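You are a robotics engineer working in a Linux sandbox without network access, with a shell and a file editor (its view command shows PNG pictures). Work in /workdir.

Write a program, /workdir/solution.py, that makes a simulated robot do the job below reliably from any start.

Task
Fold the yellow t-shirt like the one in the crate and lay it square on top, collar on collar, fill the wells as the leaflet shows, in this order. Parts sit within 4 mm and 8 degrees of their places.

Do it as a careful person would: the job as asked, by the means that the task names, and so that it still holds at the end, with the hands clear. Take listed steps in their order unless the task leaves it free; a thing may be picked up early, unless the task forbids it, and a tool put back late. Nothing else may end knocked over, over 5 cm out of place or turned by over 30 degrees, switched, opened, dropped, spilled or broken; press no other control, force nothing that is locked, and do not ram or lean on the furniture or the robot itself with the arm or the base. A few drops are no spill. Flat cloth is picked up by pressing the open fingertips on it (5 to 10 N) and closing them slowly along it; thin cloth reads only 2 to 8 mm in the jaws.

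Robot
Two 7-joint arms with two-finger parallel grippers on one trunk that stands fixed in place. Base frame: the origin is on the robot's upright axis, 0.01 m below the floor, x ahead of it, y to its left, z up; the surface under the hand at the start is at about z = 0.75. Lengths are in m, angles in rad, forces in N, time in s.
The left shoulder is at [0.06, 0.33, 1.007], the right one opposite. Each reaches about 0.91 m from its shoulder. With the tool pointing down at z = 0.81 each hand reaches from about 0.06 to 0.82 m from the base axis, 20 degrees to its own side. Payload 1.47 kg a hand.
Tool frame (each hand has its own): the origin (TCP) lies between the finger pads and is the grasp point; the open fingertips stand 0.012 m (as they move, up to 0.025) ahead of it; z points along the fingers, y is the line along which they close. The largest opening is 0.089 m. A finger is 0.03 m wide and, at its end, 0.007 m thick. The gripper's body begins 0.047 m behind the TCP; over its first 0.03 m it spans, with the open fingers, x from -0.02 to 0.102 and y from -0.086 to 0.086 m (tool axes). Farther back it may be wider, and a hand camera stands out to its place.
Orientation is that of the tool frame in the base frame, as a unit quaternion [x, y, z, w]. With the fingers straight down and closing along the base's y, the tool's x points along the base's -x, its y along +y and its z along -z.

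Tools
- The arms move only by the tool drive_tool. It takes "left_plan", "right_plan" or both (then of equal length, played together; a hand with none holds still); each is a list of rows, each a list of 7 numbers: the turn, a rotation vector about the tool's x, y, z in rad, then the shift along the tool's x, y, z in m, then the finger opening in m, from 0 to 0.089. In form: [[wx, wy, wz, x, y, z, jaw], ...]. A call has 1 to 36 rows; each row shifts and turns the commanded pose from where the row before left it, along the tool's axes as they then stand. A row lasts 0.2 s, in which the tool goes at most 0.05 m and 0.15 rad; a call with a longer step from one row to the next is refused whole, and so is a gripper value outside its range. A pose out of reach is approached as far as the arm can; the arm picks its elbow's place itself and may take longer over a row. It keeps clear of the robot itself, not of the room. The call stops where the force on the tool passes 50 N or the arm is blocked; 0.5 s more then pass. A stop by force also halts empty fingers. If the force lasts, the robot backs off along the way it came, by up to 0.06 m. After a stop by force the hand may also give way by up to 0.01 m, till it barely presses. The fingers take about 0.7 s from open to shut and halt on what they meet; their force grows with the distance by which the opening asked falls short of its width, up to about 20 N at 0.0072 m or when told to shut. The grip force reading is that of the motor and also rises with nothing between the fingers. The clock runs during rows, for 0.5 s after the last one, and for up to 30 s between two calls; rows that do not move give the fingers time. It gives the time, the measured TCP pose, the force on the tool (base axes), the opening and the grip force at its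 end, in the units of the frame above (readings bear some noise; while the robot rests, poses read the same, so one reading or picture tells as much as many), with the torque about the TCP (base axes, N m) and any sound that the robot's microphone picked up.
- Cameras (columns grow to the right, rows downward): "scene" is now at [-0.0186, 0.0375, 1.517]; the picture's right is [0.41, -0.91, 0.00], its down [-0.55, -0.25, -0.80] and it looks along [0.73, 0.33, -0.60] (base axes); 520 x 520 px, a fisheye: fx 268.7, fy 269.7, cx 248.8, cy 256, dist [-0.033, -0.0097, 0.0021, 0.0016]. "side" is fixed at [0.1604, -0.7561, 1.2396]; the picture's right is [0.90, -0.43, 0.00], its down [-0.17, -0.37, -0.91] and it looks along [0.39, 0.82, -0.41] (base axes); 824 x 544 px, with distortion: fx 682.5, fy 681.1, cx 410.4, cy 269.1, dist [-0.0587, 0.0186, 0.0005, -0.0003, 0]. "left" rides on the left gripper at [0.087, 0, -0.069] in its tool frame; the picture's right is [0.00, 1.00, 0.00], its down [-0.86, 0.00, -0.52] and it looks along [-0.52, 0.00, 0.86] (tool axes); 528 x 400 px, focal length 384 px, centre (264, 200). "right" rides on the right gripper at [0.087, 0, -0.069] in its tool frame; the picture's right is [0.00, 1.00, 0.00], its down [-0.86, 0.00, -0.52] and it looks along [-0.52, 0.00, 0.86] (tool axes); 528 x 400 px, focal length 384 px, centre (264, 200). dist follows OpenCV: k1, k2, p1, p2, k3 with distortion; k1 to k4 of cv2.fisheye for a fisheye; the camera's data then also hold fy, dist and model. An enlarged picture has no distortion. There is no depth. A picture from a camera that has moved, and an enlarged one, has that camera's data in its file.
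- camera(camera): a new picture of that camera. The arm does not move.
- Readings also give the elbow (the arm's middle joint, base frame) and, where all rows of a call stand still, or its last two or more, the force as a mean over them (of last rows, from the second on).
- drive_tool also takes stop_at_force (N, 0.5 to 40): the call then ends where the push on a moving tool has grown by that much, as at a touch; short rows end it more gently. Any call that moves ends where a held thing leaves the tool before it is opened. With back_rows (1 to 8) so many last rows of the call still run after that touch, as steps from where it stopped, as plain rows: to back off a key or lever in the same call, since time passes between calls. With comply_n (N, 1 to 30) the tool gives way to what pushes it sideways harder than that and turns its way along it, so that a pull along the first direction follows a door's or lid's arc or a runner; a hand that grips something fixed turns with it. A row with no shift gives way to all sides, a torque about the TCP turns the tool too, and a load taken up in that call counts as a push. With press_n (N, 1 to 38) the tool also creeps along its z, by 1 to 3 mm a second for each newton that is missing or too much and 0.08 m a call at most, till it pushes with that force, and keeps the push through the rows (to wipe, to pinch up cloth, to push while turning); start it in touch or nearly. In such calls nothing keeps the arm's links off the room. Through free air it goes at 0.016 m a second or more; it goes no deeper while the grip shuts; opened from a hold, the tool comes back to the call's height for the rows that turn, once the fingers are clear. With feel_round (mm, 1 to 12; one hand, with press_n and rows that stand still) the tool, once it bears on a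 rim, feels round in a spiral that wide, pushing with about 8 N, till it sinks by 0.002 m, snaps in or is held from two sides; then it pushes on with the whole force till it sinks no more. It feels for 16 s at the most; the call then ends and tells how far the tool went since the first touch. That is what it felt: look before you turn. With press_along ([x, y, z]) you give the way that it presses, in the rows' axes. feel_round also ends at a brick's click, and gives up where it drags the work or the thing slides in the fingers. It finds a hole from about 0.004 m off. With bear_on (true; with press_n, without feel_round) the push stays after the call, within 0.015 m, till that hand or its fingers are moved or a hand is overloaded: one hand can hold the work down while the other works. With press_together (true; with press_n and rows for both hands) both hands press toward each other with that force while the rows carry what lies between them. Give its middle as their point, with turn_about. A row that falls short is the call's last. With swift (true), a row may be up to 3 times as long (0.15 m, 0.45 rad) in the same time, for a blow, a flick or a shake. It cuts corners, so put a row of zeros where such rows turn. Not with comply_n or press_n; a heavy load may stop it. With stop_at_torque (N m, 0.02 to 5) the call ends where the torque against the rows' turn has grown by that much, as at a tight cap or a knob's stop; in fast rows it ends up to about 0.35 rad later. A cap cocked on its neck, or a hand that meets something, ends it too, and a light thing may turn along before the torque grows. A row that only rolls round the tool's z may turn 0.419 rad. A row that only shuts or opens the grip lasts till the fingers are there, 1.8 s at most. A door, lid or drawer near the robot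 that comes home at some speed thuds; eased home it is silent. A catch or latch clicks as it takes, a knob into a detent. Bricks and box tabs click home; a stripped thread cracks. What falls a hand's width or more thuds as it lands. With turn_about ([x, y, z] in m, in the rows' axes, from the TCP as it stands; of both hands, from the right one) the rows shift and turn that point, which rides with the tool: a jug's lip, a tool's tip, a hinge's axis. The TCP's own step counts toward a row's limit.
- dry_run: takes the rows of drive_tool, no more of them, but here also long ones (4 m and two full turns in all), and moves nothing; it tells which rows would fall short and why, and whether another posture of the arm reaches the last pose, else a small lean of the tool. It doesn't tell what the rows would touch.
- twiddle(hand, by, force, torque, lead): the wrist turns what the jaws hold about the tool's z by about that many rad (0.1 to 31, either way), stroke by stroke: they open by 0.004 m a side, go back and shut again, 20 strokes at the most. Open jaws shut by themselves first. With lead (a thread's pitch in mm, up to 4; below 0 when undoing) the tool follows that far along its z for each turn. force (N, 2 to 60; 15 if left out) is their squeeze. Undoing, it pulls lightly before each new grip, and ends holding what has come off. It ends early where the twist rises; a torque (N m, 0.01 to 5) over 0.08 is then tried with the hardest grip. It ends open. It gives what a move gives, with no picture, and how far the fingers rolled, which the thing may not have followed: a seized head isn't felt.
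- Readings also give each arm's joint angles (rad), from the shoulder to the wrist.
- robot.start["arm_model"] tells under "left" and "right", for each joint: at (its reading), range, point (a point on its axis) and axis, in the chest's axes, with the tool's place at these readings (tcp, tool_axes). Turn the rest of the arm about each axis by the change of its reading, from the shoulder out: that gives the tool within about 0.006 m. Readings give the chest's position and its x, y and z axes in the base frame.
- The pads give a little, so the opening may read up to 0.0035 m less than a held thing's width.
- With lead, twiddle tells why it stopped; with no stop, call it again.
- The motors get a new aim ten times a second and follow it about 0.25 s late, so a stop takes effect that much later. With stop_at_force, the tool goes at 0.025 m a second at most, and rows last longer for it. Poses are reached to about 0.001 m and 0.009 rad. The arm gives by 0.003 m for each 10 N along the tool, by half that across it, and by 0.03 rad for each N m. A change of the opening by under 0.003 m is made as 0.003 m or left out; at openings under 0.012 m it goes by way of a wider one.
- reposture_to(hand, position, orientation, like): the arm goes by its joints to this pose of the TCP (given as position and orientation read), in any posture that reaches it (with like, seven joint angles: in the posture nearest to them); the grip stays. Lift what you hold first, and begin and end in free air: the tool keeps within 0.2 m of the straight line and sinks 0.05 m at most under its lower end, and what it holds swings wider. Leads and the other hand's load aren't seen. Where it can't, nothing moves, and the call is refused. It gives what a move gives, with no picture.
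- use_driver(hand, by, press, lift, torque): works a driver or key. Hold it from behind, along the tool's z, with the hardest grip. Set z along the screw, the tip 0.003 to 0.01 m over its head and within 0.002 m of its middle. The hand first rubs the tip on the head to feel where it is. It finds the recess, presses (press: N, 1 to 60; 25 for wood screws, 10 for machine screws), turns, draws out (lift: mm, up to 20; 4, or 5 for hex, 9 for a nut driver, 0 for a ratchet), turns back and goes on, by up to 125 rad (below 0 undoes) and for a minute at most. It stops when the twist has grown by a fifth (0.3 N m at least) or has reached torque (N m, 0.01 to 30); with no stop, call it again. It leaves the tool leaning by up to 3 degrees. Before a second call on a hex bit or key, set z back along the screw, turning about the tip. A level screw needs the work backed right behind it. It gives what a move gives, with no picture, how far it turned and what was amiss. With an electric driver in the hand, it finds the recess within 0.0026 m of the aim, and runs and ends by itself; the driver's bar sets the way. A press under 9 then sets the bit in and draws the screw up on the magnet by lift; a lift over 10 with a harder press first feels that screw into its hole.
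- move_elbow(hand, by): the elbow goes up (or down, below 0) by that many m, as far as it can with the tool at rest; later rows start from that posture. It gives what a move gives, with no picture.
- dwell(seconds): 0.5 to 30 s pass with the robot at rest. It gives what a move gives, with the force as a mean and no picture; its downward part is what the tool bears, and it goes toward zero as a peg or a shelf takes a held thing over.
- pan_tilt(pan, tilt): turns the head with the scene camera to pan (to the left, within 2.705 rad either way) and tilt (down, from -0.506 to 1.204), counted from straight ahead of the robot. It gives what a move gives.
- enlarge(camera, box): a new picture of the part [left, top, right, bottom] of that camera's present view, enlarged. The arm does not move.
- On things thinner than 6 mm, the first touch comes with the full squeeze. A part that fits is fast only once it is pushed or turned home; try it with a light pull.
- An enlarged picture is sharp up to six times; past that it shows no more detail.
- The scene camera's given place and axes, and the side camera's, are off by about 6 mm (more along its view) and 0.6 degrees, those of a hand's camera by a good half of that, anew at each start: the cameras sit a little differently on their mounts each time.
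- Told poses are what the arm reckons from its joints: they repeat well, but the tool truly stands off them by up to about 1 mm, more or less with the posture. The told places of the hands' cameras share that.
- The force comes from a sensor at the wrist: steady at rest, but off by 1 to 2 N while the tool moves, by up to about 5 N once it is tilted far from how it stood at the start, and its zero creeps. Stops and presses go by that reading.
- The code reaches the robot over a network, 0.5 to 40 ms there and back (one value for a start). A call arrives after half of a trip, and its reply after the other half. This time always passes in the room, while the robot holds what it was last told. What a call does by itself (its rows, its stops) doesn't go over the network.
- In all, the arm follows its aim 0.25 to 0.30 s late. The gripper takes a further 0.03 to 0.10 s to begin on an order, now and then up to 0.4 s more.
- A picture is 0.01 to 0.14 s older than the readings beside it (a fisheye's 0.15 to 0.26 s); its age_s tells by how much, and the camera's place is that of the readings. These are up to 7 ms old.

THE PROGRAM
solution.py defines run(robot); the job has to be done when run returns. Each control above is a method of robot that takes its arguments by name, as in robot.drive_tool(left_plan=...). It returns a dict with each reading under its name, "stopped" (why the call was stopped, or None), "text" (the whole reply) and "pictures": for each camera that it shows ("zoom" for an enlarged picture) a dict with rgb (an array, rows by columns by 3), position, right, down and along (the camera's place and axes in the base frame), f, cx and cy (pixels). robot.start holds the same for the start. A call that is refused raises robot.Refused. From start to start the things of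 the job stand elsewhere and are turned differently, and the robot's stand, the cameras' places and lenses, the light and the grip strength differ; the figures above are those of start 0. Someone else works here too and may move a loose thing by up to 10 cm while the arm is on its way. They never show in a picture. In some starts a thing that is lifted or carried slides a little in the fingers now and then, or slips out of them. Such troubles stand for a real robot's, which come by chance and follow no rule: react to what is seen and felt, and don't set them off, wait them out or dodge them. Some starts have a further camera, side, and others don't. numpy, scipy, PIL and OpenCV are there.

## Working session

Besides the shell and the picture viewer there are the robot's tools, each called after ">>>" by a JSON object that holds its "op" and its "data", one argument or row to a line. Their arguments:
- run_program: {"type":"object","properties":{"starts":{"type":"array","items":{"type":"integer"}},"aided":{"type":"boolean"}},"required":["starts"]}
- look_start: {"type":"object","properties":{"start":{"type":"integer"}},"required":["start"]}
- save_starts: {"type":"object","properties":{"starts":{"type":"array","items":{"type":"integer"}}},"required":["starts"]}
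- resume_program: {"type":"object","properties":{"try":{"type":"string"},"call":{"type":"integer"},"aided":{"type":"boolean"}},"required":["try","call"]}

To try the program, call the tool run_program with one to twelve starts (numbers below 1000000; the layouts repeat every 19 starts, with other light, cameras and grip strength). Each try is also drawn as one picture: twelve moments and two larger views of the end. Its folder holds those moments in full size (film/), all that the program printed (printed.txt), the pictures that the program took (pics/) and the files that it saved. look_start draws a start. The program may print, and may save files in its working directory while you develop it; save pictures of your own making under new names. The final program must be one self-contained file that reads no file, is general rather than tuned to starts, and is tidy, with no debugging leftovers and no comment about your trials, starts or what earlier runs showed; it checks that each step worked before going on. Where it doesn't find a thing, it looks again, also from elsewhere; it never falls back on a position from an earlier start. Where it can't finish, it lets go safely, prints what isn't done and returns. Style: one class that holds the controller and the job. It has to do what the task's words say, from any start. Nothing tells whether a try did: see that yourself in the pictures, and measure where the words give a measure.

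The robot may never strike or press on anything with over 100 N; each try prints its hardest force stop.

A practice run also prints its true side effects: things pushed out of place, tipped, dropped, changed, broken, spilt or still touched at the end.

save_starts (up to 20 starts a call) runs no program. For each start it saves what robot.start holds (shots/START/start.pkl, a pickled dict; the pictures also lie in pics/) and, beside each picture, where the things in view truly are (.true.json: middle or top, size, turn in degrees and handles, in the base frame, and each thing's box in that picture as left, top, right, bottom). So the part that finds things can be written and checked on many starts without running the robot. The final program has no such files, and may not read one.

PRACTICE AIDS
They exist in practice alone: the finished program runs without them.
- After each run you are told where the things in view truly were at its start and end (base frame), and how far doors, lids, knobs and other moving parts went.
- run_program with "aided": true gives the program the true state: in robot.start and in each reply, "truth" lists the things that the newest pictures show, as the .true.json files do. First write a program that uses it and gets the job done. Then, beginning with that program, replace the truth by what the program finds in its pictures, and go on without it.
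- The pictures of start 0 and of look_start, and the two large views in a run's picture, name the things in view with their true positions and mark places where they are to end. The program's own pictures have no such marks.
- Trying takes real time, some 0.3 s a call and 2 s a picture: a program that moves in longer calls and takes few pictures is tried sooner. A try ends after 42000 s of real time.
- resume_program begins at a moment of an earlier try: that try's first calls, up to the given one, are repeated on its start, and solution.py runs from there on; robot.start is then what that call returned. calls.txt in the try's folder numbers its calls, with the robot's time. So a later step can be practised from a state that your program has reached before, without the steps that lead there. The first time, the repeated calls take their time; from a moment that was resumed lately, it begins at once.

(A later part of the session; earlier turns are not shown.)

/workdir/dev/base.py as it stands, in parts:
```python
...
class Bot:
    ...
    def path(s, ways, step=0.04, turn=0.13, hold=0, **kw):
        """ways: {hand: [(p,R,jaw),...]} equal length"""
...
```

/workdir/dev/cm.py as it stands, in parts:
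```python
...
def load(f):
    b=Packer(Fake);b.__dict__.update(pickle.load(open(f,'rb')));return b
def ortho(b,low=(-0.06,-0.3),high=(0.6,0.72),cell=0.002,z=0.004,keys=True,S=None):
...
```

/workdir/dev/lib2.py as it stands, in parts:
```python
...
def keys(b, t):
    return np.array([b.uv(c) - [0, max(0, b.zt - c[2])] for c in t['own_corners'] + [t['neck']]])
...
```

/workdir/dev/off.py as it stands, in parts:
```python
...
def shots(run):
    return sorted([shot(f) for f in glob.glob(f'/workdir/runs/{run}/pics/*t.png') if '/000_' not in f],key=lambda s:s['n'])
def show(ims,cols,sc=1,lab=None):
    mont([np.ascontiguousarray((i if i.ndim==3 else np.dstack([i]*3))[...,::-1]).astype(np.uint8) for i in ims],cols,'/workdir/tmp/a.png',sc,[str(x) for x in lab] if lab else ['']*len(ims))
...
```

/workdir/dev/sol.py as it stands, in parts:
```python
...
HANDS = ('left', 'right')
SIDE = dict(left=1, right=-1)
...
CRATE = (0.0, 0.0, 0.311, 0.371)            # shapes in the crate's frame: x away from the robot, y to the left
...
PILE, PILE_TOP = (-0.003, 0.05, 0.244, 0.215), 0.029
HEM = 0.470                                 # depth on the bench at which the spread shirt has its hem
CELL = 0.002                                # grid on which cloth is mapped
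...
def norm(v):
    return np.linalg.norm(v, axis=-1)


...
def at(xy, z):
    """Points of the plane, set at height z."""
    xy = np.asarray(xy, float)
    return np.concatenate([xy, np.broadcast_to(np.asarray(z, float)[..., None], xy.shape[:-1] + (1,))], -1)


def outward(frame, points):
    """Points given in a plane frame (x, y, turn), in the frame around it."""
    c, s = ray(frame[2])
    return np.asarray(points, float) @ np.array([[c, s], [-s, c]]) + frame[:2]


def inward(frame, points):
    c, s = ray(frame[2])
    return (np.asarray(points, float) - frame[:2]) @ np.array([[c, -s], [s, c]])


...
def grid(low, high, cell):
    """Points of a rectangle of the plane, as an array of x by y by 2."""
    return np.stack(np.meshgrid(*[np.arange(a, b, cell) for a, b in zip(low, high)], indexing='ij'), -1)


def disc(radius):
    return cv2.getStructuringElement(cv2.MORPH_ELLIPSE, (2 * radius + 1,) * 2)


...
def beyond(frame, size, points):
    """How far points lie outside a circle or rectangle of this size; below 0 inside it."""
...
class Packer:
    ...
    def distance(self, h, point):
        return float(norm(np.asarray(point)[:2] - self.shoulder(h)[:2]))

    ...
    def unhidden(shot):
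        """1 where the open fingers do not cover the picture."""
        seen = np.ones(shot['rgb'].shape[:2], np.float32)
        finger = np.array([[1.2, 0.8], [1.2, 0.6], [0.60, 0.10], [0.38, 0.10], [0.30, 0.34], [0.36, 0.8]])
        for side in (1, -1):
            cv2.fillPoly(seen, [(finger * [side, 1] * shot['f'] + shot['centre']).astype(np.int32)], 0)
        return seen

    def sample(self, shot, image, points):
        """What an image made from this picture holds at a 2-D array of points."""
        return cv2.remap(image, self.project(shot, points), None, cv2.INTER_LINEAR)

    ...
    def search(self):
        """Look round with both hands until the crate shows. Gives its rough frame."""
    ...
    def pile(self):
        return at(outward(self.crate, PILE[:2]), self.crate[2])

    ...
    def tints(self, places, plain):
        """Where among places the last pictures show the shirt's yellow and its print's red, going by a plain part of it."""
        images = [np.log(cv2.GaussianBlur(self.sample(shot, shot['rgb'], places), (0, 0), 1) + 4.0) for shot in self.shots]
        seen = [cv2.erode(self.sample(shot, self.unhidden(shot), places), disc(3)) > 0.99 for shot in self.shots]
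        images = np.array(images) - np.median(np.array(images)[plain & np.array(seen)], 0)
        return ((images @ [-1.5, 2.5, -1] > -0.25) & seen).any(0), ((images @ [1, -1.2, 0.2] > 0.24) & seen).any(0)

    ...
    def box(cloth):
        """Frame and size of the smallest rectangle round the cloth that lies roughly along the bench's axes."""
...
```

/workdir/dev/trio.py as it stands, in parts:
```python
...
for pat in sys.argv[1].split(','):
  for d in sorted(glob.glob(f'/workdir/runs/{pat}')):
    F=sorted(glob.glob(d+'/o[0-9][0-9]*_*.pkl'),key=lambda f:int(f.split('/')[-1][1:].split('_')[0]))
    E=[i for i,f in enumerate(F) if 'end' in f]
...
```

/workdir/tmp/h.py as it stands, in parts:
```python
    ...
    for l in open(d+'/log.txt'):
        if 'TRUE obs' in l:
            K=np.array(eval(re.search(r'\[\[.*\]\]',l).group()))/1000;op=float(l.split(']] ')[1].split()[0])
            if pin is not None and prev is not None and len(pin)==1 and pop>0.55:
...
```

```bash
cd /workdir && grep -B4 -A2 SHORT runs/044_*/log.txt | cut -c1-260 | head -40; ls runs/044_start80 | head -20 | tr '\n' ' '; ls runs/044_start80/film | head -3
```

```text
runs/044_start1344/log.txt-[445] pinch {'left': ([0.221, 0.672], [-0.14, -0.0], 0.0), 'right': ([0.306, 0.103], [0.52, 0.4], 0.0)}
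runs/044_start1344/log.txt-[452] touch left [-0.0004  0.0003  0.0027] 0.5
runs/044_start1344/log.txt-[455] touch right [-0.0001  0.0002  0.0006] 0.5
runs/044_start1344/log.txt-[456] pinch {'left': ([0.221, 0.672], [-0.14, -0.0], 0.0), 'right': ([0.306, 0.103], [0.52, 0.4], 0.0)}
runs/044_start1344/log.txt:[465] SHORT right [0.3133 0.1259 0.0667] [0.3102 0.1221 0.0855] [0.51, 1.37, 0.312, 0.386, -0.377, 1.005, 0.169]
runs/044_start1344/log.txt-Trying again: the right arm falls short
runs/044_start1344/log.txt-   AT [('persist', 1556), ('pack_shirt', 1683), ('pack_shirt', 1601), ('unfold', 1362), ('spread', 1270), ('hang_up', 1257), ('pinch', 1206), ('touch', 1188), ('travel', 337), ('move', 284)]
--
runs/044_start1349/log.txt-[566] pinch {'left': ([0.207, 0.682], [0.13, -0.0], 0.0), 'right': ([0.265, 0.091], [0.48, 0.4], 0.0)}
runs/044_start1349/log.txt-[573] touch left [-0.0001 -0.      0.0015] 0.7
runs/044_start1349/log.txt-[576] touch right [ 0.0005 -0.0001  0.0004] 0.8
runs/044_start1349/log.txt-[577] pinch {'left': ([0.207, 0.682], [0.13, -0.0], 0.0), 'right': ([0.265, 0.091], [0.48, 0.4], 0.0)}
runs/044_start1349/log.txt:[584] SHORT left [0.2098 0.6582 0.0626] [0.2091 0.6608 0.0896] [-0.656, 0.78, -0.188, 1.325, 0.152, 1.051, -0.642]
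runs/044_start1349/log.txt-   AT [('work', 1674), ('work', 1630), ('persist', 1556), ('pack_shirt', 1683), ('pack_shirt', 1601), ('unfold', 1362), ('spread', 1270), ('hang_up', 1257), ('pinch', 1206), ('touch', 1188), ('travel', 337), ('move', 284)]
runs/044_start1349/log.txt-[584] TRUE trouble 40min [[64, 365, 2], [225, 94, 1], [160, 175, 5], [304, 625, 4], [165, 396, 1]] 0.44 top 0.037
--
runs/044_start80/log.txt-[1731] touch right [-0.0001  0.0001  0.0013] 1.5
runs/044_start80/log.txt-[1733] pinch {'left': ([0.214, 0.427], [-0.48, -0.0], 0.0018), 'right': ([0.139, -0.092], [-0.22, 0.45], 0.001)}
runs/044_start80/log.txt-[1740] touch right [0.0011 0.0003 0.0014] 0.8
runs/044_start80/log.txt-[1741] pinch {'left': ([0.214, 0.427], [-0.48, -0.0], 0.0018), 'right': ([0.139, -0.092], [-0.22, 0.45], 0.0)}
runs/044_start80/log.txt:[1748] SHORT right [ 0.1566 -0.0769  0.0669] [ 0.1511 -0.0792  0.0925] [0.983, 1.398, -0.101, 0.342, -0.136, 1.007, 0.562]
runs/044_start80/log.txt-   AT [('work', 1674), ('work', 1630), ('persist', 1556), ('pack_shirt', 1683), ('pack_shirt', 1601), ('unfold', 1362), ('spread', 1270), ('hang_up', 1257), ('pinch', 1206), ('touch', 1188), ('travel', 337), ('move', 284)]
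runs/044_start80/log.txt-[1748] TRUE trouble 82min [[185, -32, 1], [228, 30, 1], [234, 242, 5], [223, 154, 36], [180, 357, 16]] 0.45 top 0.0479
c16_trouble.png c25_trouble.png calls.txt film film.png log.txt o01_obs.pkl o02_obs.pkl o03_obs.pkl o04_obs.pkl o05_obs.pkl o06_obs.pkl o07_obs.pkl o08_obs.pkl o09_obs.pkl o10_obs.pkl o11_obs.pkl o12_obs.pkl o13_obs.pkl o14_obs.pkl 00_0s.png
01_52s.png
02_102s.png
```

```bash
cd /workdir && cat > tmp/v.py <<'E'
import sys;sys.path.insert(0,'/workdir/dev')
from cm import *
ims=[]
for s,k in((80,4),(42,5),(5052,4),(1343,12)):
    F=sorted(glob.glob(f'/workdir/runs/044_start{s}/o*_obs.pkl'));b=load(F[k-1]);im=ortho(b,(-0.1,-0.5),(0.8,0.7),0.0028)
    for x in (0.5,0.6): cv2.line(im,(0,int((0.8-x)/0.0028)),(500,int((0.8-x)/0.0028)),(0,255,0),1)
    ims.append(im)
show(ims,4,1,['80','42','5052','1343'])
E
python tmp/v.py
```

```text
(no output)
```

View /workdir/tmp/a.png

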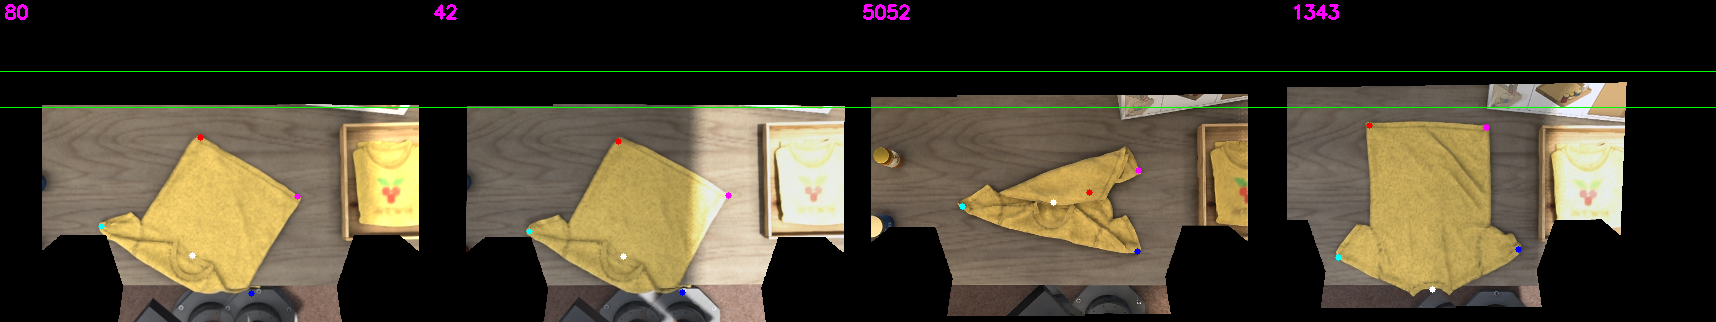

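```bash
cd /workdir && awk '{print}' runs/044_start1349/calls.txt | grep -E " 5(7[5-9]|8[0-4])\.[0-9]" | cut -c1-220; head -3 runs/044_start1349/calls.txt | cut -c1-200; grep -E "touch|pinch" runs/044_start1349/log.txt | tail -9 | cut -c1-150
```

```text
366 575.8 s drive_tool
367 577.3 s drive_tool
368 578.1 s drive_tool
369 579.1 s dwell
370 581.2 s drive_tool
371 582.3 s dwell
372 583.3 s drive_tool
373 584.4 s dwell
374 584.4 s camera
1 3.4 s reposture_to
2 6.9 s reposture_to
3 8.0 s drive_tool
[521] pinch {'left': ([0.299, 0.614], [-0.34, -0.0], 0.0062)}
[550] touch left [0.0014 0.0002 0.0084] 2.6
[561] touch left [0.0002 0.0001 0.0016] 0.6
[564] touch right [ 0.0006  0.0004 -0.0007] 0.7
[566] pinch {'left': ([0.207, 0.682], [0.13, -0.0], 0.0), 'right': ([0.265, 0.091], [0.48, 0.4], 0.0)}
[573] touch left [-0.0001 -0.      0.0015] 0.7
[576] touch right [ 0.0005 -0.0001  0.0004] 0.8
[577] pinch {'left': ([0.207, 0.682], [0.13, -0.0], 0.0), 'right': ([0.265, 0.091], [0.48, 0.4], 0.0)}
   AT [('work', 1674), ('work', 1630), ('persist', 1556), ('pack_shirt', 1683), ('pack_shirt', 1601), ('unfold', 1362), ('spread', 1270), ('hang_up', 
```

```bash
cd /workdir && cat > dev/lay.py <<'E'
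import sys,glob,re;sys.path.insert(0,'/workdir/dev')
from cm import *
for pat in sys.argv[1].split(','):
  for d in sorted(glob.glob(f'/workdir/runs/{pat}')):
    L=open(d+'/log.txt').read().split('\n');first=True
    F=sorted(glob.glob(d+'/o[0-9][0-9]*_*.pkl'),key=lambda f:int(f.split('/')[-1][1:].split('_')[0]))
    E=[i for i,f in enumerate(F) if 'end' in f and 'end' not in F[i-1]];n=0
    for l in L:
        if 'PACKET' in l: pk=[float(x) for x in re.findall(r'-?\d+\.\d*',l)];first=True
        if ' pinch {' in l: pin=eval(l.split('pinch ')[1])
        if '] lead' in l: ld=eval(l.split('lead ')[1])
        if 'BOXTRUE' in l and first and n<len(E):
            first=False;B=np.array(eval(l.split('BOXTRUE ')[1]));b=load(F[E[n]]);n+=1
            a=load(F[E[n-1]-1]);fr,sz=a.box(a.bench[a.cloth])
            dep=[int(1000*(inward(fr,v[0])[0]+sz[0]/2)) for v in pin.values()]
            print(d.split('/')[-1].replace('start',''),'pk',(1000*sz).astype(int),'%.2f'%pk[2],'dep',dep,'lean',[v[1][1] for v in pin.values()],'w',[round(1000*v[2],1) for v in pin.values()],[round(1000*v[1],1) for v in ld],
              'dist',[round(b.distance(h,outward(b.pile(),[0.12,SIDE[h]*0.075])),2) for h in HANDS],'far',B[:4,0].max()-122,'near',-B[:4,0].min()-122,'L',B[:4,1].max()-108,'R',-B[:4,1].min()-108,'neck',B[4])
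E
python dev/lay.py '038_*,043_*,044_*'; grep -n "pile, hang" tmp/src043/45_cloth.py
```

```text
038_1161 pk [216 208] 0.16 dep [17, 16] lean [-0.0, -0.0] w [8.4, 9.1] [8.0, 8.4] dist [0.89, 0.83] far -24 near -7 L 1 R -15 neck [99 20]
038_1190 pk [242 216] 0.11 dep [14, 20] lean [-0.0, -0.05] w [9.3, 9.9] [8.4, 9.3] dist [0.88, 0.82] far -31 near 20 L 3 R -4 neck [93  6]
038_1200 pk [238 229] 0.07 dep [22, 17] lean [-0.0, -0.0] w [8.3, 7.9] [7.9, 7.9] dist [0.89, 0.84] far -34 near 6 L 1 R 3 neck [96 11]
038_1206 pk [225 226] 0.08 dep [16, 20] lean [-0.0, -0.1] w [8.4, 8.0] [8.0, 7.6] dist [0.82, 0.75] far 0 near 3 L 6 R 13 neck [92 -7]
038_1210 pk [224 204] 0.03 dep [21, 15] lean [-0.0, -0.0] w [8.4, 9.1] [7.6, 7.6] dist [0.88, 0.72] far -13 near -4 L -1 R -11 neck [88  0]
038_1223 pk [228 216] 0.15 dep [24, 15] lean [-0.0, -0.0] w [7.0, 8.3] [6.7, 7.7] dist [0.87, 0.78] far -2 near -2 L 6 R 10 neck [104  12]
038_1251 pk [237 221] 0.06 dep [19, 18] lean [-0.0, -0.05] w [8.8, 8.8] [8.0, 8.3] dist [0.89, 0.79] far -29 near 0 L 8 R 10 neck [97 24]
038_1253 pk [239 209] 0.24 dep [29, 14] lean [-0.0, -0.0] w [8.7, 9.1] [8.4, 8.7] dist [0.88, 0.73] far -40 near 20 L 0 R 2 neck [80  5]
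038_1297 pk [231 198] 0.00 dep [19, 17] lean [-0.0, -0.0] w [8.3, 10.6] [7.9, 9.9] dist [0.89, 0.77] far -18 near 24 L -9 R 21 neck [82 -7]
038_1303 pk [231 209] 0.13 dep [19, 17] lean [-0.0, -0.1] w [8.4, 10.9] [7.7, 9.9] dist [0.89, 0.76] far -46 near 23 L 0 R -8 neck [83 15]
038_1340 pk [244 216] 0.08 dep [17, 21] lean [-0.0, -0.0] w [8.4, 8.8] [8.0, 8.4] dist [0.88, 0.79] far -40 near 14 L 10 R -10 neck [90 29]
043_5003 pk [224 209] -0.25 dep [18, 18] lean [-0.0, -0.0] w [7.7, 8.0] [7.7, 7.7] dist [0.89, 0.7] far 25 near -11 L -9 R 10 neck [90 11]
043_5066 pk [211 225] 0.09 dep [20, 16] lean [-0.0, -0.0] w [8.8, 8.8] [8.0, 8.4] dist [0.88, 0.82] far 3 near -11 L 13 R 0 neck [131   8]
043_5073 pk [221 220] 0.13 dep [14, 19] lean [-0.0, -0.05] w [8.5, 8.8] [8.5, 8.1] dist [0.76, 0.78] far 9 near -6 L 0 R 8 neck [106 -24]
043_61 pk [222 204] 0.17 dep [17, 15] lean [-0.0, 0.3] w [8.0, 9.5] [8.0, 8.0] dist [0.7, 0.88] far 11 near -6 L -4 R 1 neck [89 34]
044_1342 pk [219 219] 0.14 dep [18, 16] lean [-0.0, -0.1] w [8.4, 10.0] [7.6, 9.2] dist [0.88, 0.82] far 5 near -11 L 3 R -1 neck [102  -1]
044_1343 pk [224 199] 0.29 dep [19, 16] lean [-0.0, -0.15] w [8.5, 9.5] [7.5, 8.8] dist [0.86, 0.7] far -22 near 12 L -9 R 6 neck [ 81 -15]
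044_1345 pk [239 216] 0.07 dep [18, 20] lean [-0.0, -0.1] w [7.7, 8.8] [7.3, 7.9] dist [0.87, 0.82] far -25 near 1 L 14 R -7 neck [ 95 -15]
044_1346 pk [230 200] 0.09 dep [14, 18] lean [-0.0, -0.25] w [8.3, 8.0] [7.0, 7.0] dist [0.89, 0.79] far 9 near -13 L -2 R -1 neck [ 92 -30]
044_5003 pk [223 184] 0.00 dep [19, 15] lean [-0.0, -0.0] w [8.0, 8.4] [7.3, 7.7] dist [0.89, 0.7] far 21 near -19 L -15 R -24 neck [96 33]
044_5061 pk [218 200] 0.03 dep [24, 18] lean [-0.0, -0.05] w [9.2, 10.4] [8.0, 10.0] dist [0.87, 0.73] far -7 near 14 L -12 R 6 neck [ 78 -13]
044_5074 pk [222 216] 0.18 dep [18, 17] lean [-0.0, -0.25] w [7.5, 9.2] [7.3, 8.5] dist [0.76, 0.79] far -21 near 6 L -2 R 0 neck [99  1]
044_5074 pk [217 209] 0.07 dep [19, 21] lean [-0.0, -0.25] w [8.8, 11.2] [8.5, 10.0] dist [0.76, 0.79] far -26 near 5 L -7 R 17 neck [ 94 -30]
308:        pile, hang = at(outward(self.pile(), [0.015, 0.001]), self.crate[2]), size[0] - 0.041
```

```bash
cd /workdir && python dev/trio.py '043_*,044_*' 4 0.0013; grep -m1 OVER runs/04[34]_*/log.txt | cut -c6-120
```

```text
043_start5003/log.txt:[599] OVER [ 0.022   0.0025 -0.006   0.0145] 0.0015 [-0.036  0.004]
043_start5066/log.txt:[486] OVER [ 0.028   0.0145 -0.01    0.0125] 0.0015 [-0.002  0.012]
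043_start5073/log.txt:[478] OVER [ 0.008   0.0025 -0.004   0.0225] 0.0016 [-0.022 -0.008]
043_start61/log.txt:[868] OVER [ 0.02    0.0085 -0.008   0.0105] 0.0015 [-0.044  0.032]
044_start1342/log.txt:[808] OVER [ 0.002   0.0085 -0.002   0.0105] 0.0015 [-0.026  0.006]
044_start1343/log.txt:[856] OVER [0.092  0.1065 0.026  0.1085] 0.0008 [-0.05  -0.002]
044_start1345/log.txt:[964] OVER [-0.014   0.0105  0.01    0.0025] 0.0016 [-0.032 -0.012]
044_start1346/log.txt:[1079] OVER [ 0.016   0.0025 -0.008   0.0145] 0.0016 [-0.036 -0.016]
044_start5003/log.txt:[644] OVER [ 0.022   0.0025 -0.01   -0.0055] 0.0016 [-0.036  0.02 ]
044_start5061/log.txt:[803] OVER [-0.01   -0.0075  0.016   0.0005] 0.0015 [-0.054 -0.006]
044_start5074/log.txt:[603] OVER [-0.002   0.0005  0.022   0.0125] 0.0012 [-0.034  0.006]
```

View /workdir/tmp/a.png

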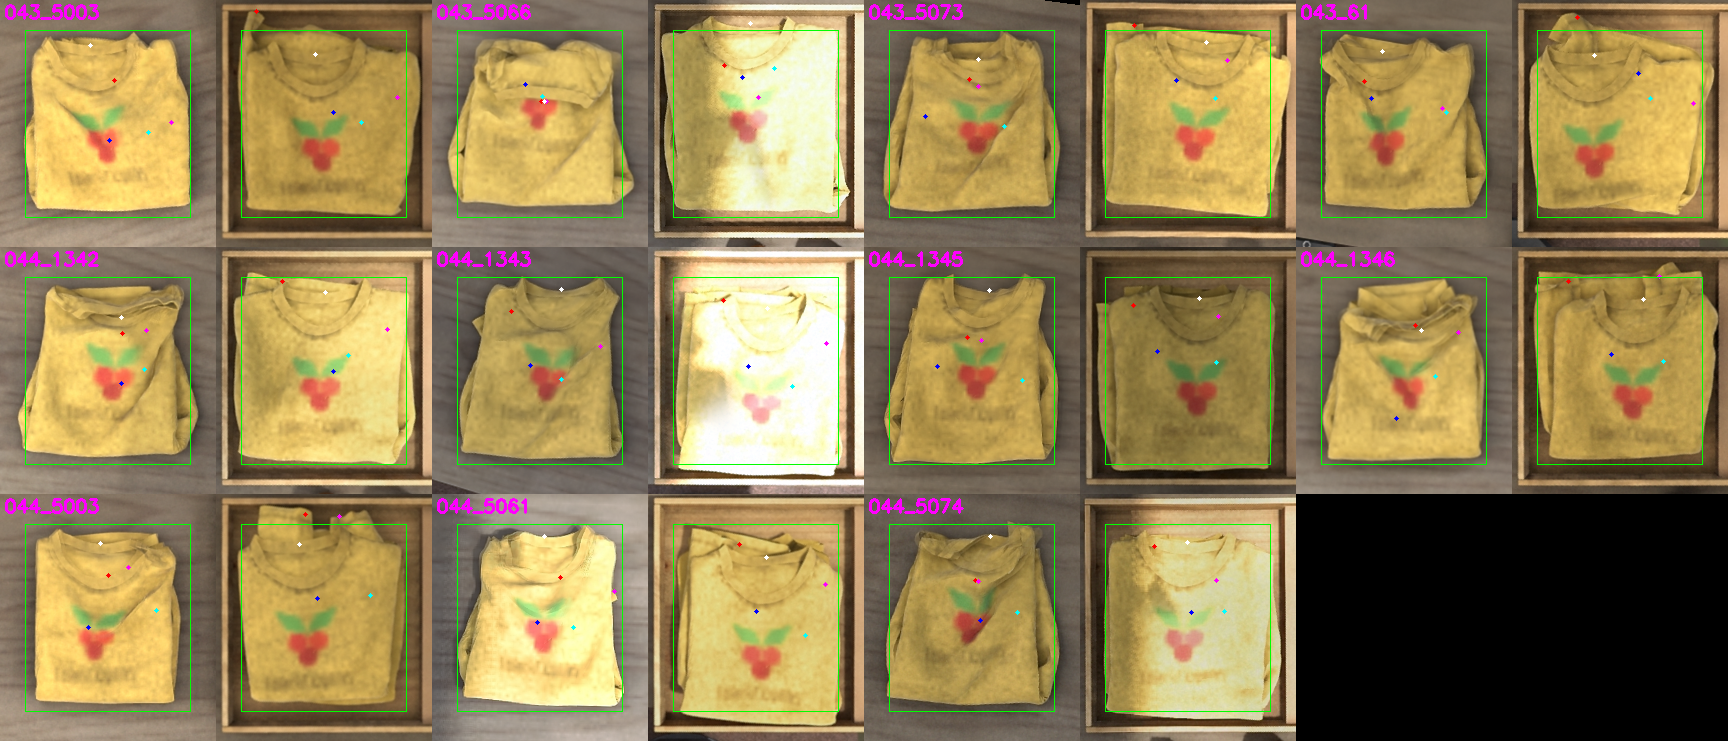

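```bash
cd /workdir && cat > dev/half.py <<'E'
import sys,glob,re;sys.path.insert(0,'/workdir/dev')
from cm import *
mm=lambda v:np.round(1000*np.asarray(v)).astype(int)
for pat in sys.argv[1].split(','):
  for d in sorted(glob.glob(f'/workdir/runs/{pat}')):
    L=open(d+'/log.txt').read().split('\n');first=False
    F=sorted(glob.glob(d+'/o[0-9][0-9]*_*.pkl'),key=lambda f:int(f.split('/')[-1][1:].split('_')[0]))
    E=[i for i,f in enumerate(F) if 'end' in f and 'end' not in F[i-1]];n=0
    for i,l in enumerate(L):
        if 'TRUE obs' in l: K=np.array(eval(re.search(r'\[\[.*\]\]',l).group()))/1000
        if 'STRIP' in l: st=float(l.split()[2])
        if ' pinch {' in l: pin=eval(l.split('pinch ')[1])
        if ' HEM ' in l and 'lead' in L[i+1]:
            hem=[float(x) for x in re.findall(r'-?\d+\.\d*(?:e-?\d+)?',l)];ld=eval(L[i+1].split('lead ')[1]);first=True
            g=np.mean([v[0][0] for v in pin.values()])-K[4,0]
        if 'TRUE end' in l and first and n<len(E):
            first=False;b=load(F[E[n]]);a=load(F[E[n]-1]);n+=1;fr,sz=a.box(a.bench[a.cloth])
            inner = cv2.erode(a.cloth.astype(np.uint8), disc(10)) > 0
            be=np.median(inward(fr,a.bench[a.tints(at(a.bench,0.02),inner)[1]&inner]),0)
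            k=inward(fr,a.keys[:,:2])[:,0]+sz[0]/2;e=inward(b.pile(),b.keys[:,:2])[:,0]
            print(d.split('/')[-1].replace('start',''),'strip',mm(st),'grip',mm(g),'hem',mm(hem[0]),'hem-back',mm(hem[0]-hem[3]),'lack',mm(hem[4:]),'short',mm([v[0][0] for v in ld]),'| near',mm(fr[0]-sz[0]/2-hem[0]),'len',mm(sz[0]),'berry',mm(be+[sz[0]/2,0]),'H,N',mm(k[[0,1,4]]),'| end H-N',mm(e[:2]-e[4]),'N',mm(e[4]))
E
python dev/half.py '038_*,043_*,044_*'
cat > tmp/w.py <<'E'
import sys,glob,re;sys.path.insert(0,'/workdir/dev')
from cm import *
for d in sorted(glob.glob('/workdir/runs/03[58]_*')+glob.glob('/workdir/runs/04[34]_*')):
    F=sorted(glob.glob(d+'/o*_end.pkl'))
    if not F: continue
    b=load(F[0]);XY=grid([-0.2,-0.2],[0.2,0.2],CELL);P=outward(b.pile(),XY);out=[]
    for s in b.shots[:1]:
        rgb=cv2.GaussianBlur(b.sample(s,s['rgb'],at(P,0.043)),(0,0),1);I=np.log(rgb+4.0)@[-1.5,2.5,-1];seen=b.sample(s,b.unhidden(s),at(P,0.043))>0.99
        cl=(rgb[...,1]>216)&(rgb[...,1]>0.97*rgb[...,0])
        plain=(norm(XY)<0.09)&(norm(XY+[0.02,0])>0.05)&seen;wood=(abs(beyond(b.crate,CRATE[2:],P)+0.006)<0.005)&seen&(beyond(b.pile(),PILE[2:],P)>0.022)
        out+=[np.percentile(I[plain&~cl],[5,50]).round(2) if (plain&~cl).any() else None,round(cl[plain].mean(),1),np.percentile(I[wood],[50,97]).round(2),round(cl[wood].mean(),1)]
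    print(d[-4:],*out)
E
python tmp/w.py | awk '{printf "%-45s%s", $0, (NR%3?" | ":"\n")}'
```

```text
038_1161 strip 463 grip 8 hem 282 hem-back 422 lack [] short [0 0] | near -194 len 216 berry [99 -1] H,N [164 163 172] | end H-N [-17 -48] N 99
038_1190 strip 464 grip 8 hem 269 hem-back 409 lack [] short [0 0] | near -198 len 243 berry [111   9] H,N [166 154 232] | end H-N [-57 -57] N 93
038_1200 strip 468 grip 15 hem 283 hem-back 423 lack [] short [ 0 -1] | near -204 len 238 berry [110   3] H,N [160 138 232] | end H-N [-30 -29] N 96
038_1206 strip 463 grip 10 hem 289 hem-back 429 lack [] short [ 0 -1] | near -208 len 225 berry [94  7] H,N [174 164 215] | end H-N [26 10] N 92
038_1210 strip 462 grip 10 hem 284 hem-back 424 lack [] short [0 0] | near -204 len 224 berry [86  1] H,N [178 155 202] | end H-N [23  9] N 88
038_1223 strip 463 grip 14 hem 286 hem-back 426 lack [] short [ 0 -1] | near -205 len 228 berry [103   8] H,N [175 162 217] | end H-N [ 19 -15] N 104
038_1251 strip 458 grip 21 hem 279 hem-back 419 lack [] short [0 0] | near -198 len 238 berry [105   7] H,N [165 158 232] | end H-N [-11 -55] N 97
038_1253 strip 462 grip 14 hem 279 hem-back 419 lack [] short [0 0] | near -208 len 240 berry [109  -7] H,N [174 160 221] | end H-N [-14 -48] N 80
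038_1297 strip 460 grip 15 hem 286 hem-back 426 lack [] short [0 0] | near -207 len 232 berry [102  -1] H,N [191 155 225] | end H-N [ -3 -31] N 82
038_1303 strip 451 grip 14 hem 275 hem-back 415 lack [] short [-1  1] | near -197 len 232 berry [101   4] H,N [151 153 223] | end H-N [  0 -58] N 83
038_1340 strip 454 grip 28 hem 280 hem-back 420 lack [] short [0 1] | near -194 len 245 berry [111   5] H,N [166 159 239] | end H-N [-22 -53] N 90
043_5003 strip 452 grip 19 hem 280 hem-back 420 lack [0] short [ 0 -1] | near -195 len 224 berry [86  6] H,N [168 114 214] | end H-N [ 56 -56] N 90
043_5066 strip 439 grip 37 hem 258 hem-back 398 lack [0] short [0 0] | near -185 len 211 berry [122   1] H,N [135 135 135] | end H-N [-55 -97] N 131
043_5073 strip 467 grip 10 hem 304 hem-back 425 lack [0] short [1 0] | near -199 len 222 berry [96 -8] H,N [169 159 194] | end H-N [ 22 -24] N 106
043_61 strip 449 grip 9 hem 233 hem-back 373 lack [51] short [0 0] | near -169 len 222 berry [83 24] H,N [166 131 206] | end H-N [ 50 -61] N 89
044_1342 strip 469 grip 15 hem 280 hem-back 420 lack [0] short [-1  0] | near -199 len 220 berry [97 -4] H,N [159 162 180] | end H-N [ 15 -48] N 102
044_1343 strip 455 grip 16 hem 264 hem-back 404 lack [0] short [0 0] | near -195 len 225 berry [100  -9] H,N [189 144 218] | end H-N [ 10 -45] N 81
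044_1345 strip 459 grip 18 hem 274 hem-back 414 lack [0] short [1 0] | near -203 len 240 berry [109  -5] H,N [163 159 224] | end H-N [-10 -24] N 95
044_1346 strip 462 grip 4 hem 290 hem-back 430 lack [0] short [0 0] | near -202 len 231 berry [90 -7] H,N [174 165 168] | end H-N [25 30] N 92
044_5003 strip 452 grip 6 hem 282 hem-back 422 lack [0] short [-1  0] | near -210 len 224 berry [82 18] H,N [167 178 208] | end H-N [38 36] N 96
044_5061 strip 452 grip 17 hem 279 hem-back 419 lack [0] short [1 0] | near -192 len 218 berry [89 -4] H,N [162 144 215] | end H-N [ 17 -35] N 78
044_5074 strip 469 grip 14 hem 291 hem-back 420 lack [0] short [0 1] | near -201 len 223 berry [103   5] H,N [159 158 217] | end H-N [ -6 -50] N 99
044_5074 strip 457 grip 12 hem 290 hem-back 420 lack [0] short [ 0 -1] | near -209 len 218 berry [96 -2] H,N [174 171 185] | end H-N [  1 -43] N 94
1034 [0.35 0.4 ] 0.0 [0.05 0.08] 0.0          | 1071 [0.39 0.43] 0.0 [0.07 0.1 ] 0.0          | 1127 [0.33 0.38] 0.0 [0.03 0.07] 0.0         
1134 [0.37 0.41] 0.0 [0.05 0.08] 0.0          | 1135 [0.29 0.35] 0.1 [0.01 0.16] 0.0          | 1136 [0.25 0.31] 0.0 [-0.06 -0.03] 0.0       
1140 [0.33 0.36] 0.0 [0.01 0.06] 0.0          | 1141 [0.35 0.38] 0.0 [0.02 0.05] 0.0          | 1149 [0.35 0.39] 0.0 [0.03 0.06] 0.0         
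1161 [0.35 0.38] 0.0 [0.03 0.07] 0.0          | 1190 [0.34 0.38] 0.3 [0.04 0.13] 0.0          | 1200 [0.39 0.43] 0.0 [0.08 0.19] 0.0         
1206 [0.37 0.41] 0.0 [0.05 0.08] 0.0          | 1210 [0.32 0.35] 0.0 [0.01 0.04] 0.0          | 1223 [0.37 0.43] 0.1 [0.11 0.22] 0.0         
1251 [0.35 0.41] 0.0 [0.05 0.09] 0.0          | 1253 [0.32 0.36] 0.0 [0.   0.21] 0.0          | 1297 [0.36 0.4 ] 0.0 [0.04 0.13] 0.0         
1303 [0.36 0.4 ] 0.0 [0.04 0.07] 0.0          | 1340 [0.31 0.36] 0.0 [0.   0.11] 0.1          | 5003 [0.36 0.4 ] 0.0 [0.05 0.08] 0.0         
5066 [0.32 0.39] 0.5 [0.03 0.11] 0.2          | 5073 [0.34 0.38] 0.0 [0.03 0.1 ] 0.0          | rt61 [0.31 0.4 ] 0.0 [0.04 0.06] 0.0         
1342 [0.35 0.37] 0.0 [0.05 0.12] 0.0          | 1343 [0.27 0.33] 0.7 [-0.01  0.05] 0.3        | 1345 [0.36 0.4 ] 0.0 [0.04 0.08] 0.0         
1346 [0.35 0.39] 0.0 [0.05 0.08] 0.0          | 5003 [0.36 0.4 ] 0.0 [0.05 0.08] 0.0          | 5061 [0.35 0.39] 0.0 [0.1  0.15] 0.0         
5074 [0.3  0.34] 0.3 [0.04 0.1 ] 0.0          | 
```

```bash
cd /workdir && sed -e "s/g=np.mean(\[v\[0\]\[0\] for v in pin.values()\])-K\[4,0\]/g=np.mean([v[0][0] for v in pin.values()])-K[4,0];pw=[round(1000*v[2],1) for v in pin.values()],[round(1000*v[1],1) for v in ld],[v[1] for v in pin.values()]/" -e "s/print(d.split.*/print(mm(be[0]+sz[0]\/2),d[-4:],'strip',mm(st),'grip',mm(g),'hem-back',mm(hem[0]-hem[3]),'berry-hem',mm(outward(fr,be)[0]-hem[0]),'near-hem',mm(outward(fr,[-sz[0]\/2,0])[0]-hem[0]),*pw)/" dev/half.py > tmp/h2.py; python tmp/h2.py '038_*,043_*,044_*' | sort -n; ls runs/044_start5003/pics | wc -l; grep -n HEM runs/044_start5003/log.txt runs/038_start1210/log.txt runs/038_start1190/log.txt runs/044_start1345/log.txt; ls runs/044_start5003/pics | sed -n 100,104p
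```

```text
82 5003 strip 452 grip 6 hem-back 422 berry-hem -128 near-hem -210 [3.8, 3.2] [3.8, 2.8] [[1.65, -0.0], [-1.49, -0.0]]
83 rt61 strip 449 grip 9 hem-back 373 berry-hem -90 near-hem -168 [1.5, 4.4] [1.5, 4.4] [[1.56, -0.0], [-1.58, -0.0]]
86 1210 strip 462 grip 10 hem-back 424 berry-hem -118 near-hem -204 [4.4, 6.1] [3.2, 3.6] [[1.56, -0.0], [-1.58, -0.0]]
86 5003 strip 452 grip 19 hem-back 420 berry-hem -107 near-hem -192 [4.6, 3.8] [4.6, 3.8] [[1.58, -0.0], [-1.56, -0.0]]
89 5061 strip 452 grip 17 hem-back 419 berry-hem -104 near-hem -192 [5.2, 6.8] [4.8, 5.2] [[1.57, -0.0], [-1.57, -0.0]]
90 1346 strip 462 grip 4 hem-back 430 berry-hem -112 near-hem -202 [4.5, 3.5] [3.8, 3.2] [[1.6, -0.0], [-1.54, -0.0]]
94 1206 strip 463 grip 10 hem-back 429 berry-hem -114 near-hem -208 [4.8, 5.6] [4.4, 2.8] [[1.57, -0.0], [-1.58, -0.05]]
96 5073 strip 467 grip 10 hem-back 425 berry-hem -102 near-hem -198 [4.4, 6.0] [3.6, 5.2] [[1.56, -0.0], [-1.58, -0.0]]
96 5074 strip 457 grip 12 hem-back 420 berry-hem -112 near-hem -208 [6.0, 4.0] [5.5, 4.0] [[1.63, -0.0], [-1.51, -0.0]]
97 1342 strip 469 grip 15 hem-back 420 berry-hem -101 near-hem -198 [5.6, 5.2] [5.6, 3.6] [[1.57, -0.0], [-1.57, -0.0]]
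99 1161 strip 463 grip 8 hem-back 422 berry-hem -94 near-hem -192 [4.9, 4.6] [4.9, 4.2] [[1.42, -0.0], [-1.72, -0.0]]
100 1343 strip 455 grip 16 hem-back 404 berry-hem -92 near-hem -190 [5.1, 7.1] [4.8, 6.5] [[1.56, -0.0], [-1.58, -0.0]]
101 1303 strip 451 grip 14 hem-back 415 berry-hem -97 near-hem -196 [5.6, 6.5] [4.3, 4.0] [[1.56, -0.0], [-1.58, -0.0]]
102 1297 strip 460 grip 15 hem-back 426 berry-hem -105 near-hem -207 [5.3, 5.3] [5.0, 5.0] [[1.57, -0.0], [-1.57, -0.0]]
103 1223 strip 463 grip 14 hem-back 426 berry-hem -103 near-hem -204 [6.1, 6.1] [4.8, 4.5] [[1.56, -0.0], [-1.58, -0.0]]
103 5074 strip 469 grip 14 hem-back 420 berry-hem -99 near-hem -199 [11.2, 5.5] [6.5, 4.5] [[1.56, -0.0], [-1.58, -0.0]]
105 1251 strip 458 grip 21 hem-back 419 berry-hem -93 near-hem -198 [7.7, 4.4] [6.8, 4.1] [[1.57, -0.0], [-1.57, -0.0]]
109 1253 strip 462 grip 14 hem-back 419 berry-hem -97 near-hem -205 [4.7, 6.8] [4.0, 4.7] [[1.55, -0.0], [-1.59, -0.0]]
109 1345 strip 459 grip 18 hem-back 414 berry-hem -93 near-hem -203 [6.8, 3.5] [6.8, 2.9] [[1.57, -0.0], [-1.57, -0.0]]
110 1200 strip 468 grip 15 hem-back 423 berry-hem -95 near-hem -204 [4.3, 5.3] [4.0, 4.3] [[1.56, -0.0], [-1.58, -0.0]]
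111 1190 strip 464 grip 8 hem-back 409 berry-hem -88 near-hem -197 [6.9, 5.7] [6.3, 5.1] [[1.5, -0.0], [-1.64, -0.0]]
111 1340 strip 454 grip 28 hem-back 420 berry-hem -84 near-hem -194 [6.3, 6.1] [6.1, 6.1] [[1.56, -0.0], [-1.58, -0.0]]
122 5066 strip 439 grip 37 hem-back 398 berry-hem -64 near-hem -185 [6.8, 6.8] [6.4, 6.4] [[1.57, -0.0], [-1.57, -0.0]]
240
runs/044_start5003/log.txt:61:[457] HEM [ 0.2821  0.3995 -0.0127] -0.14 0.0
runs/038_start1210/log.txt:59:[426] HEM [0.2837 0.3053 0.0115] -0.14
runs/038_start1190/log.txt:59:[440] HEM [0.2686 0.2528 0.1095] -0.14
runs/044_start1345/log.txt:143:[896] HEM [0.274  0.3034 0.0725] -0.14 0.0
277_left.png
278_left.json
278_left.png
288_left.json
288_left.png
```

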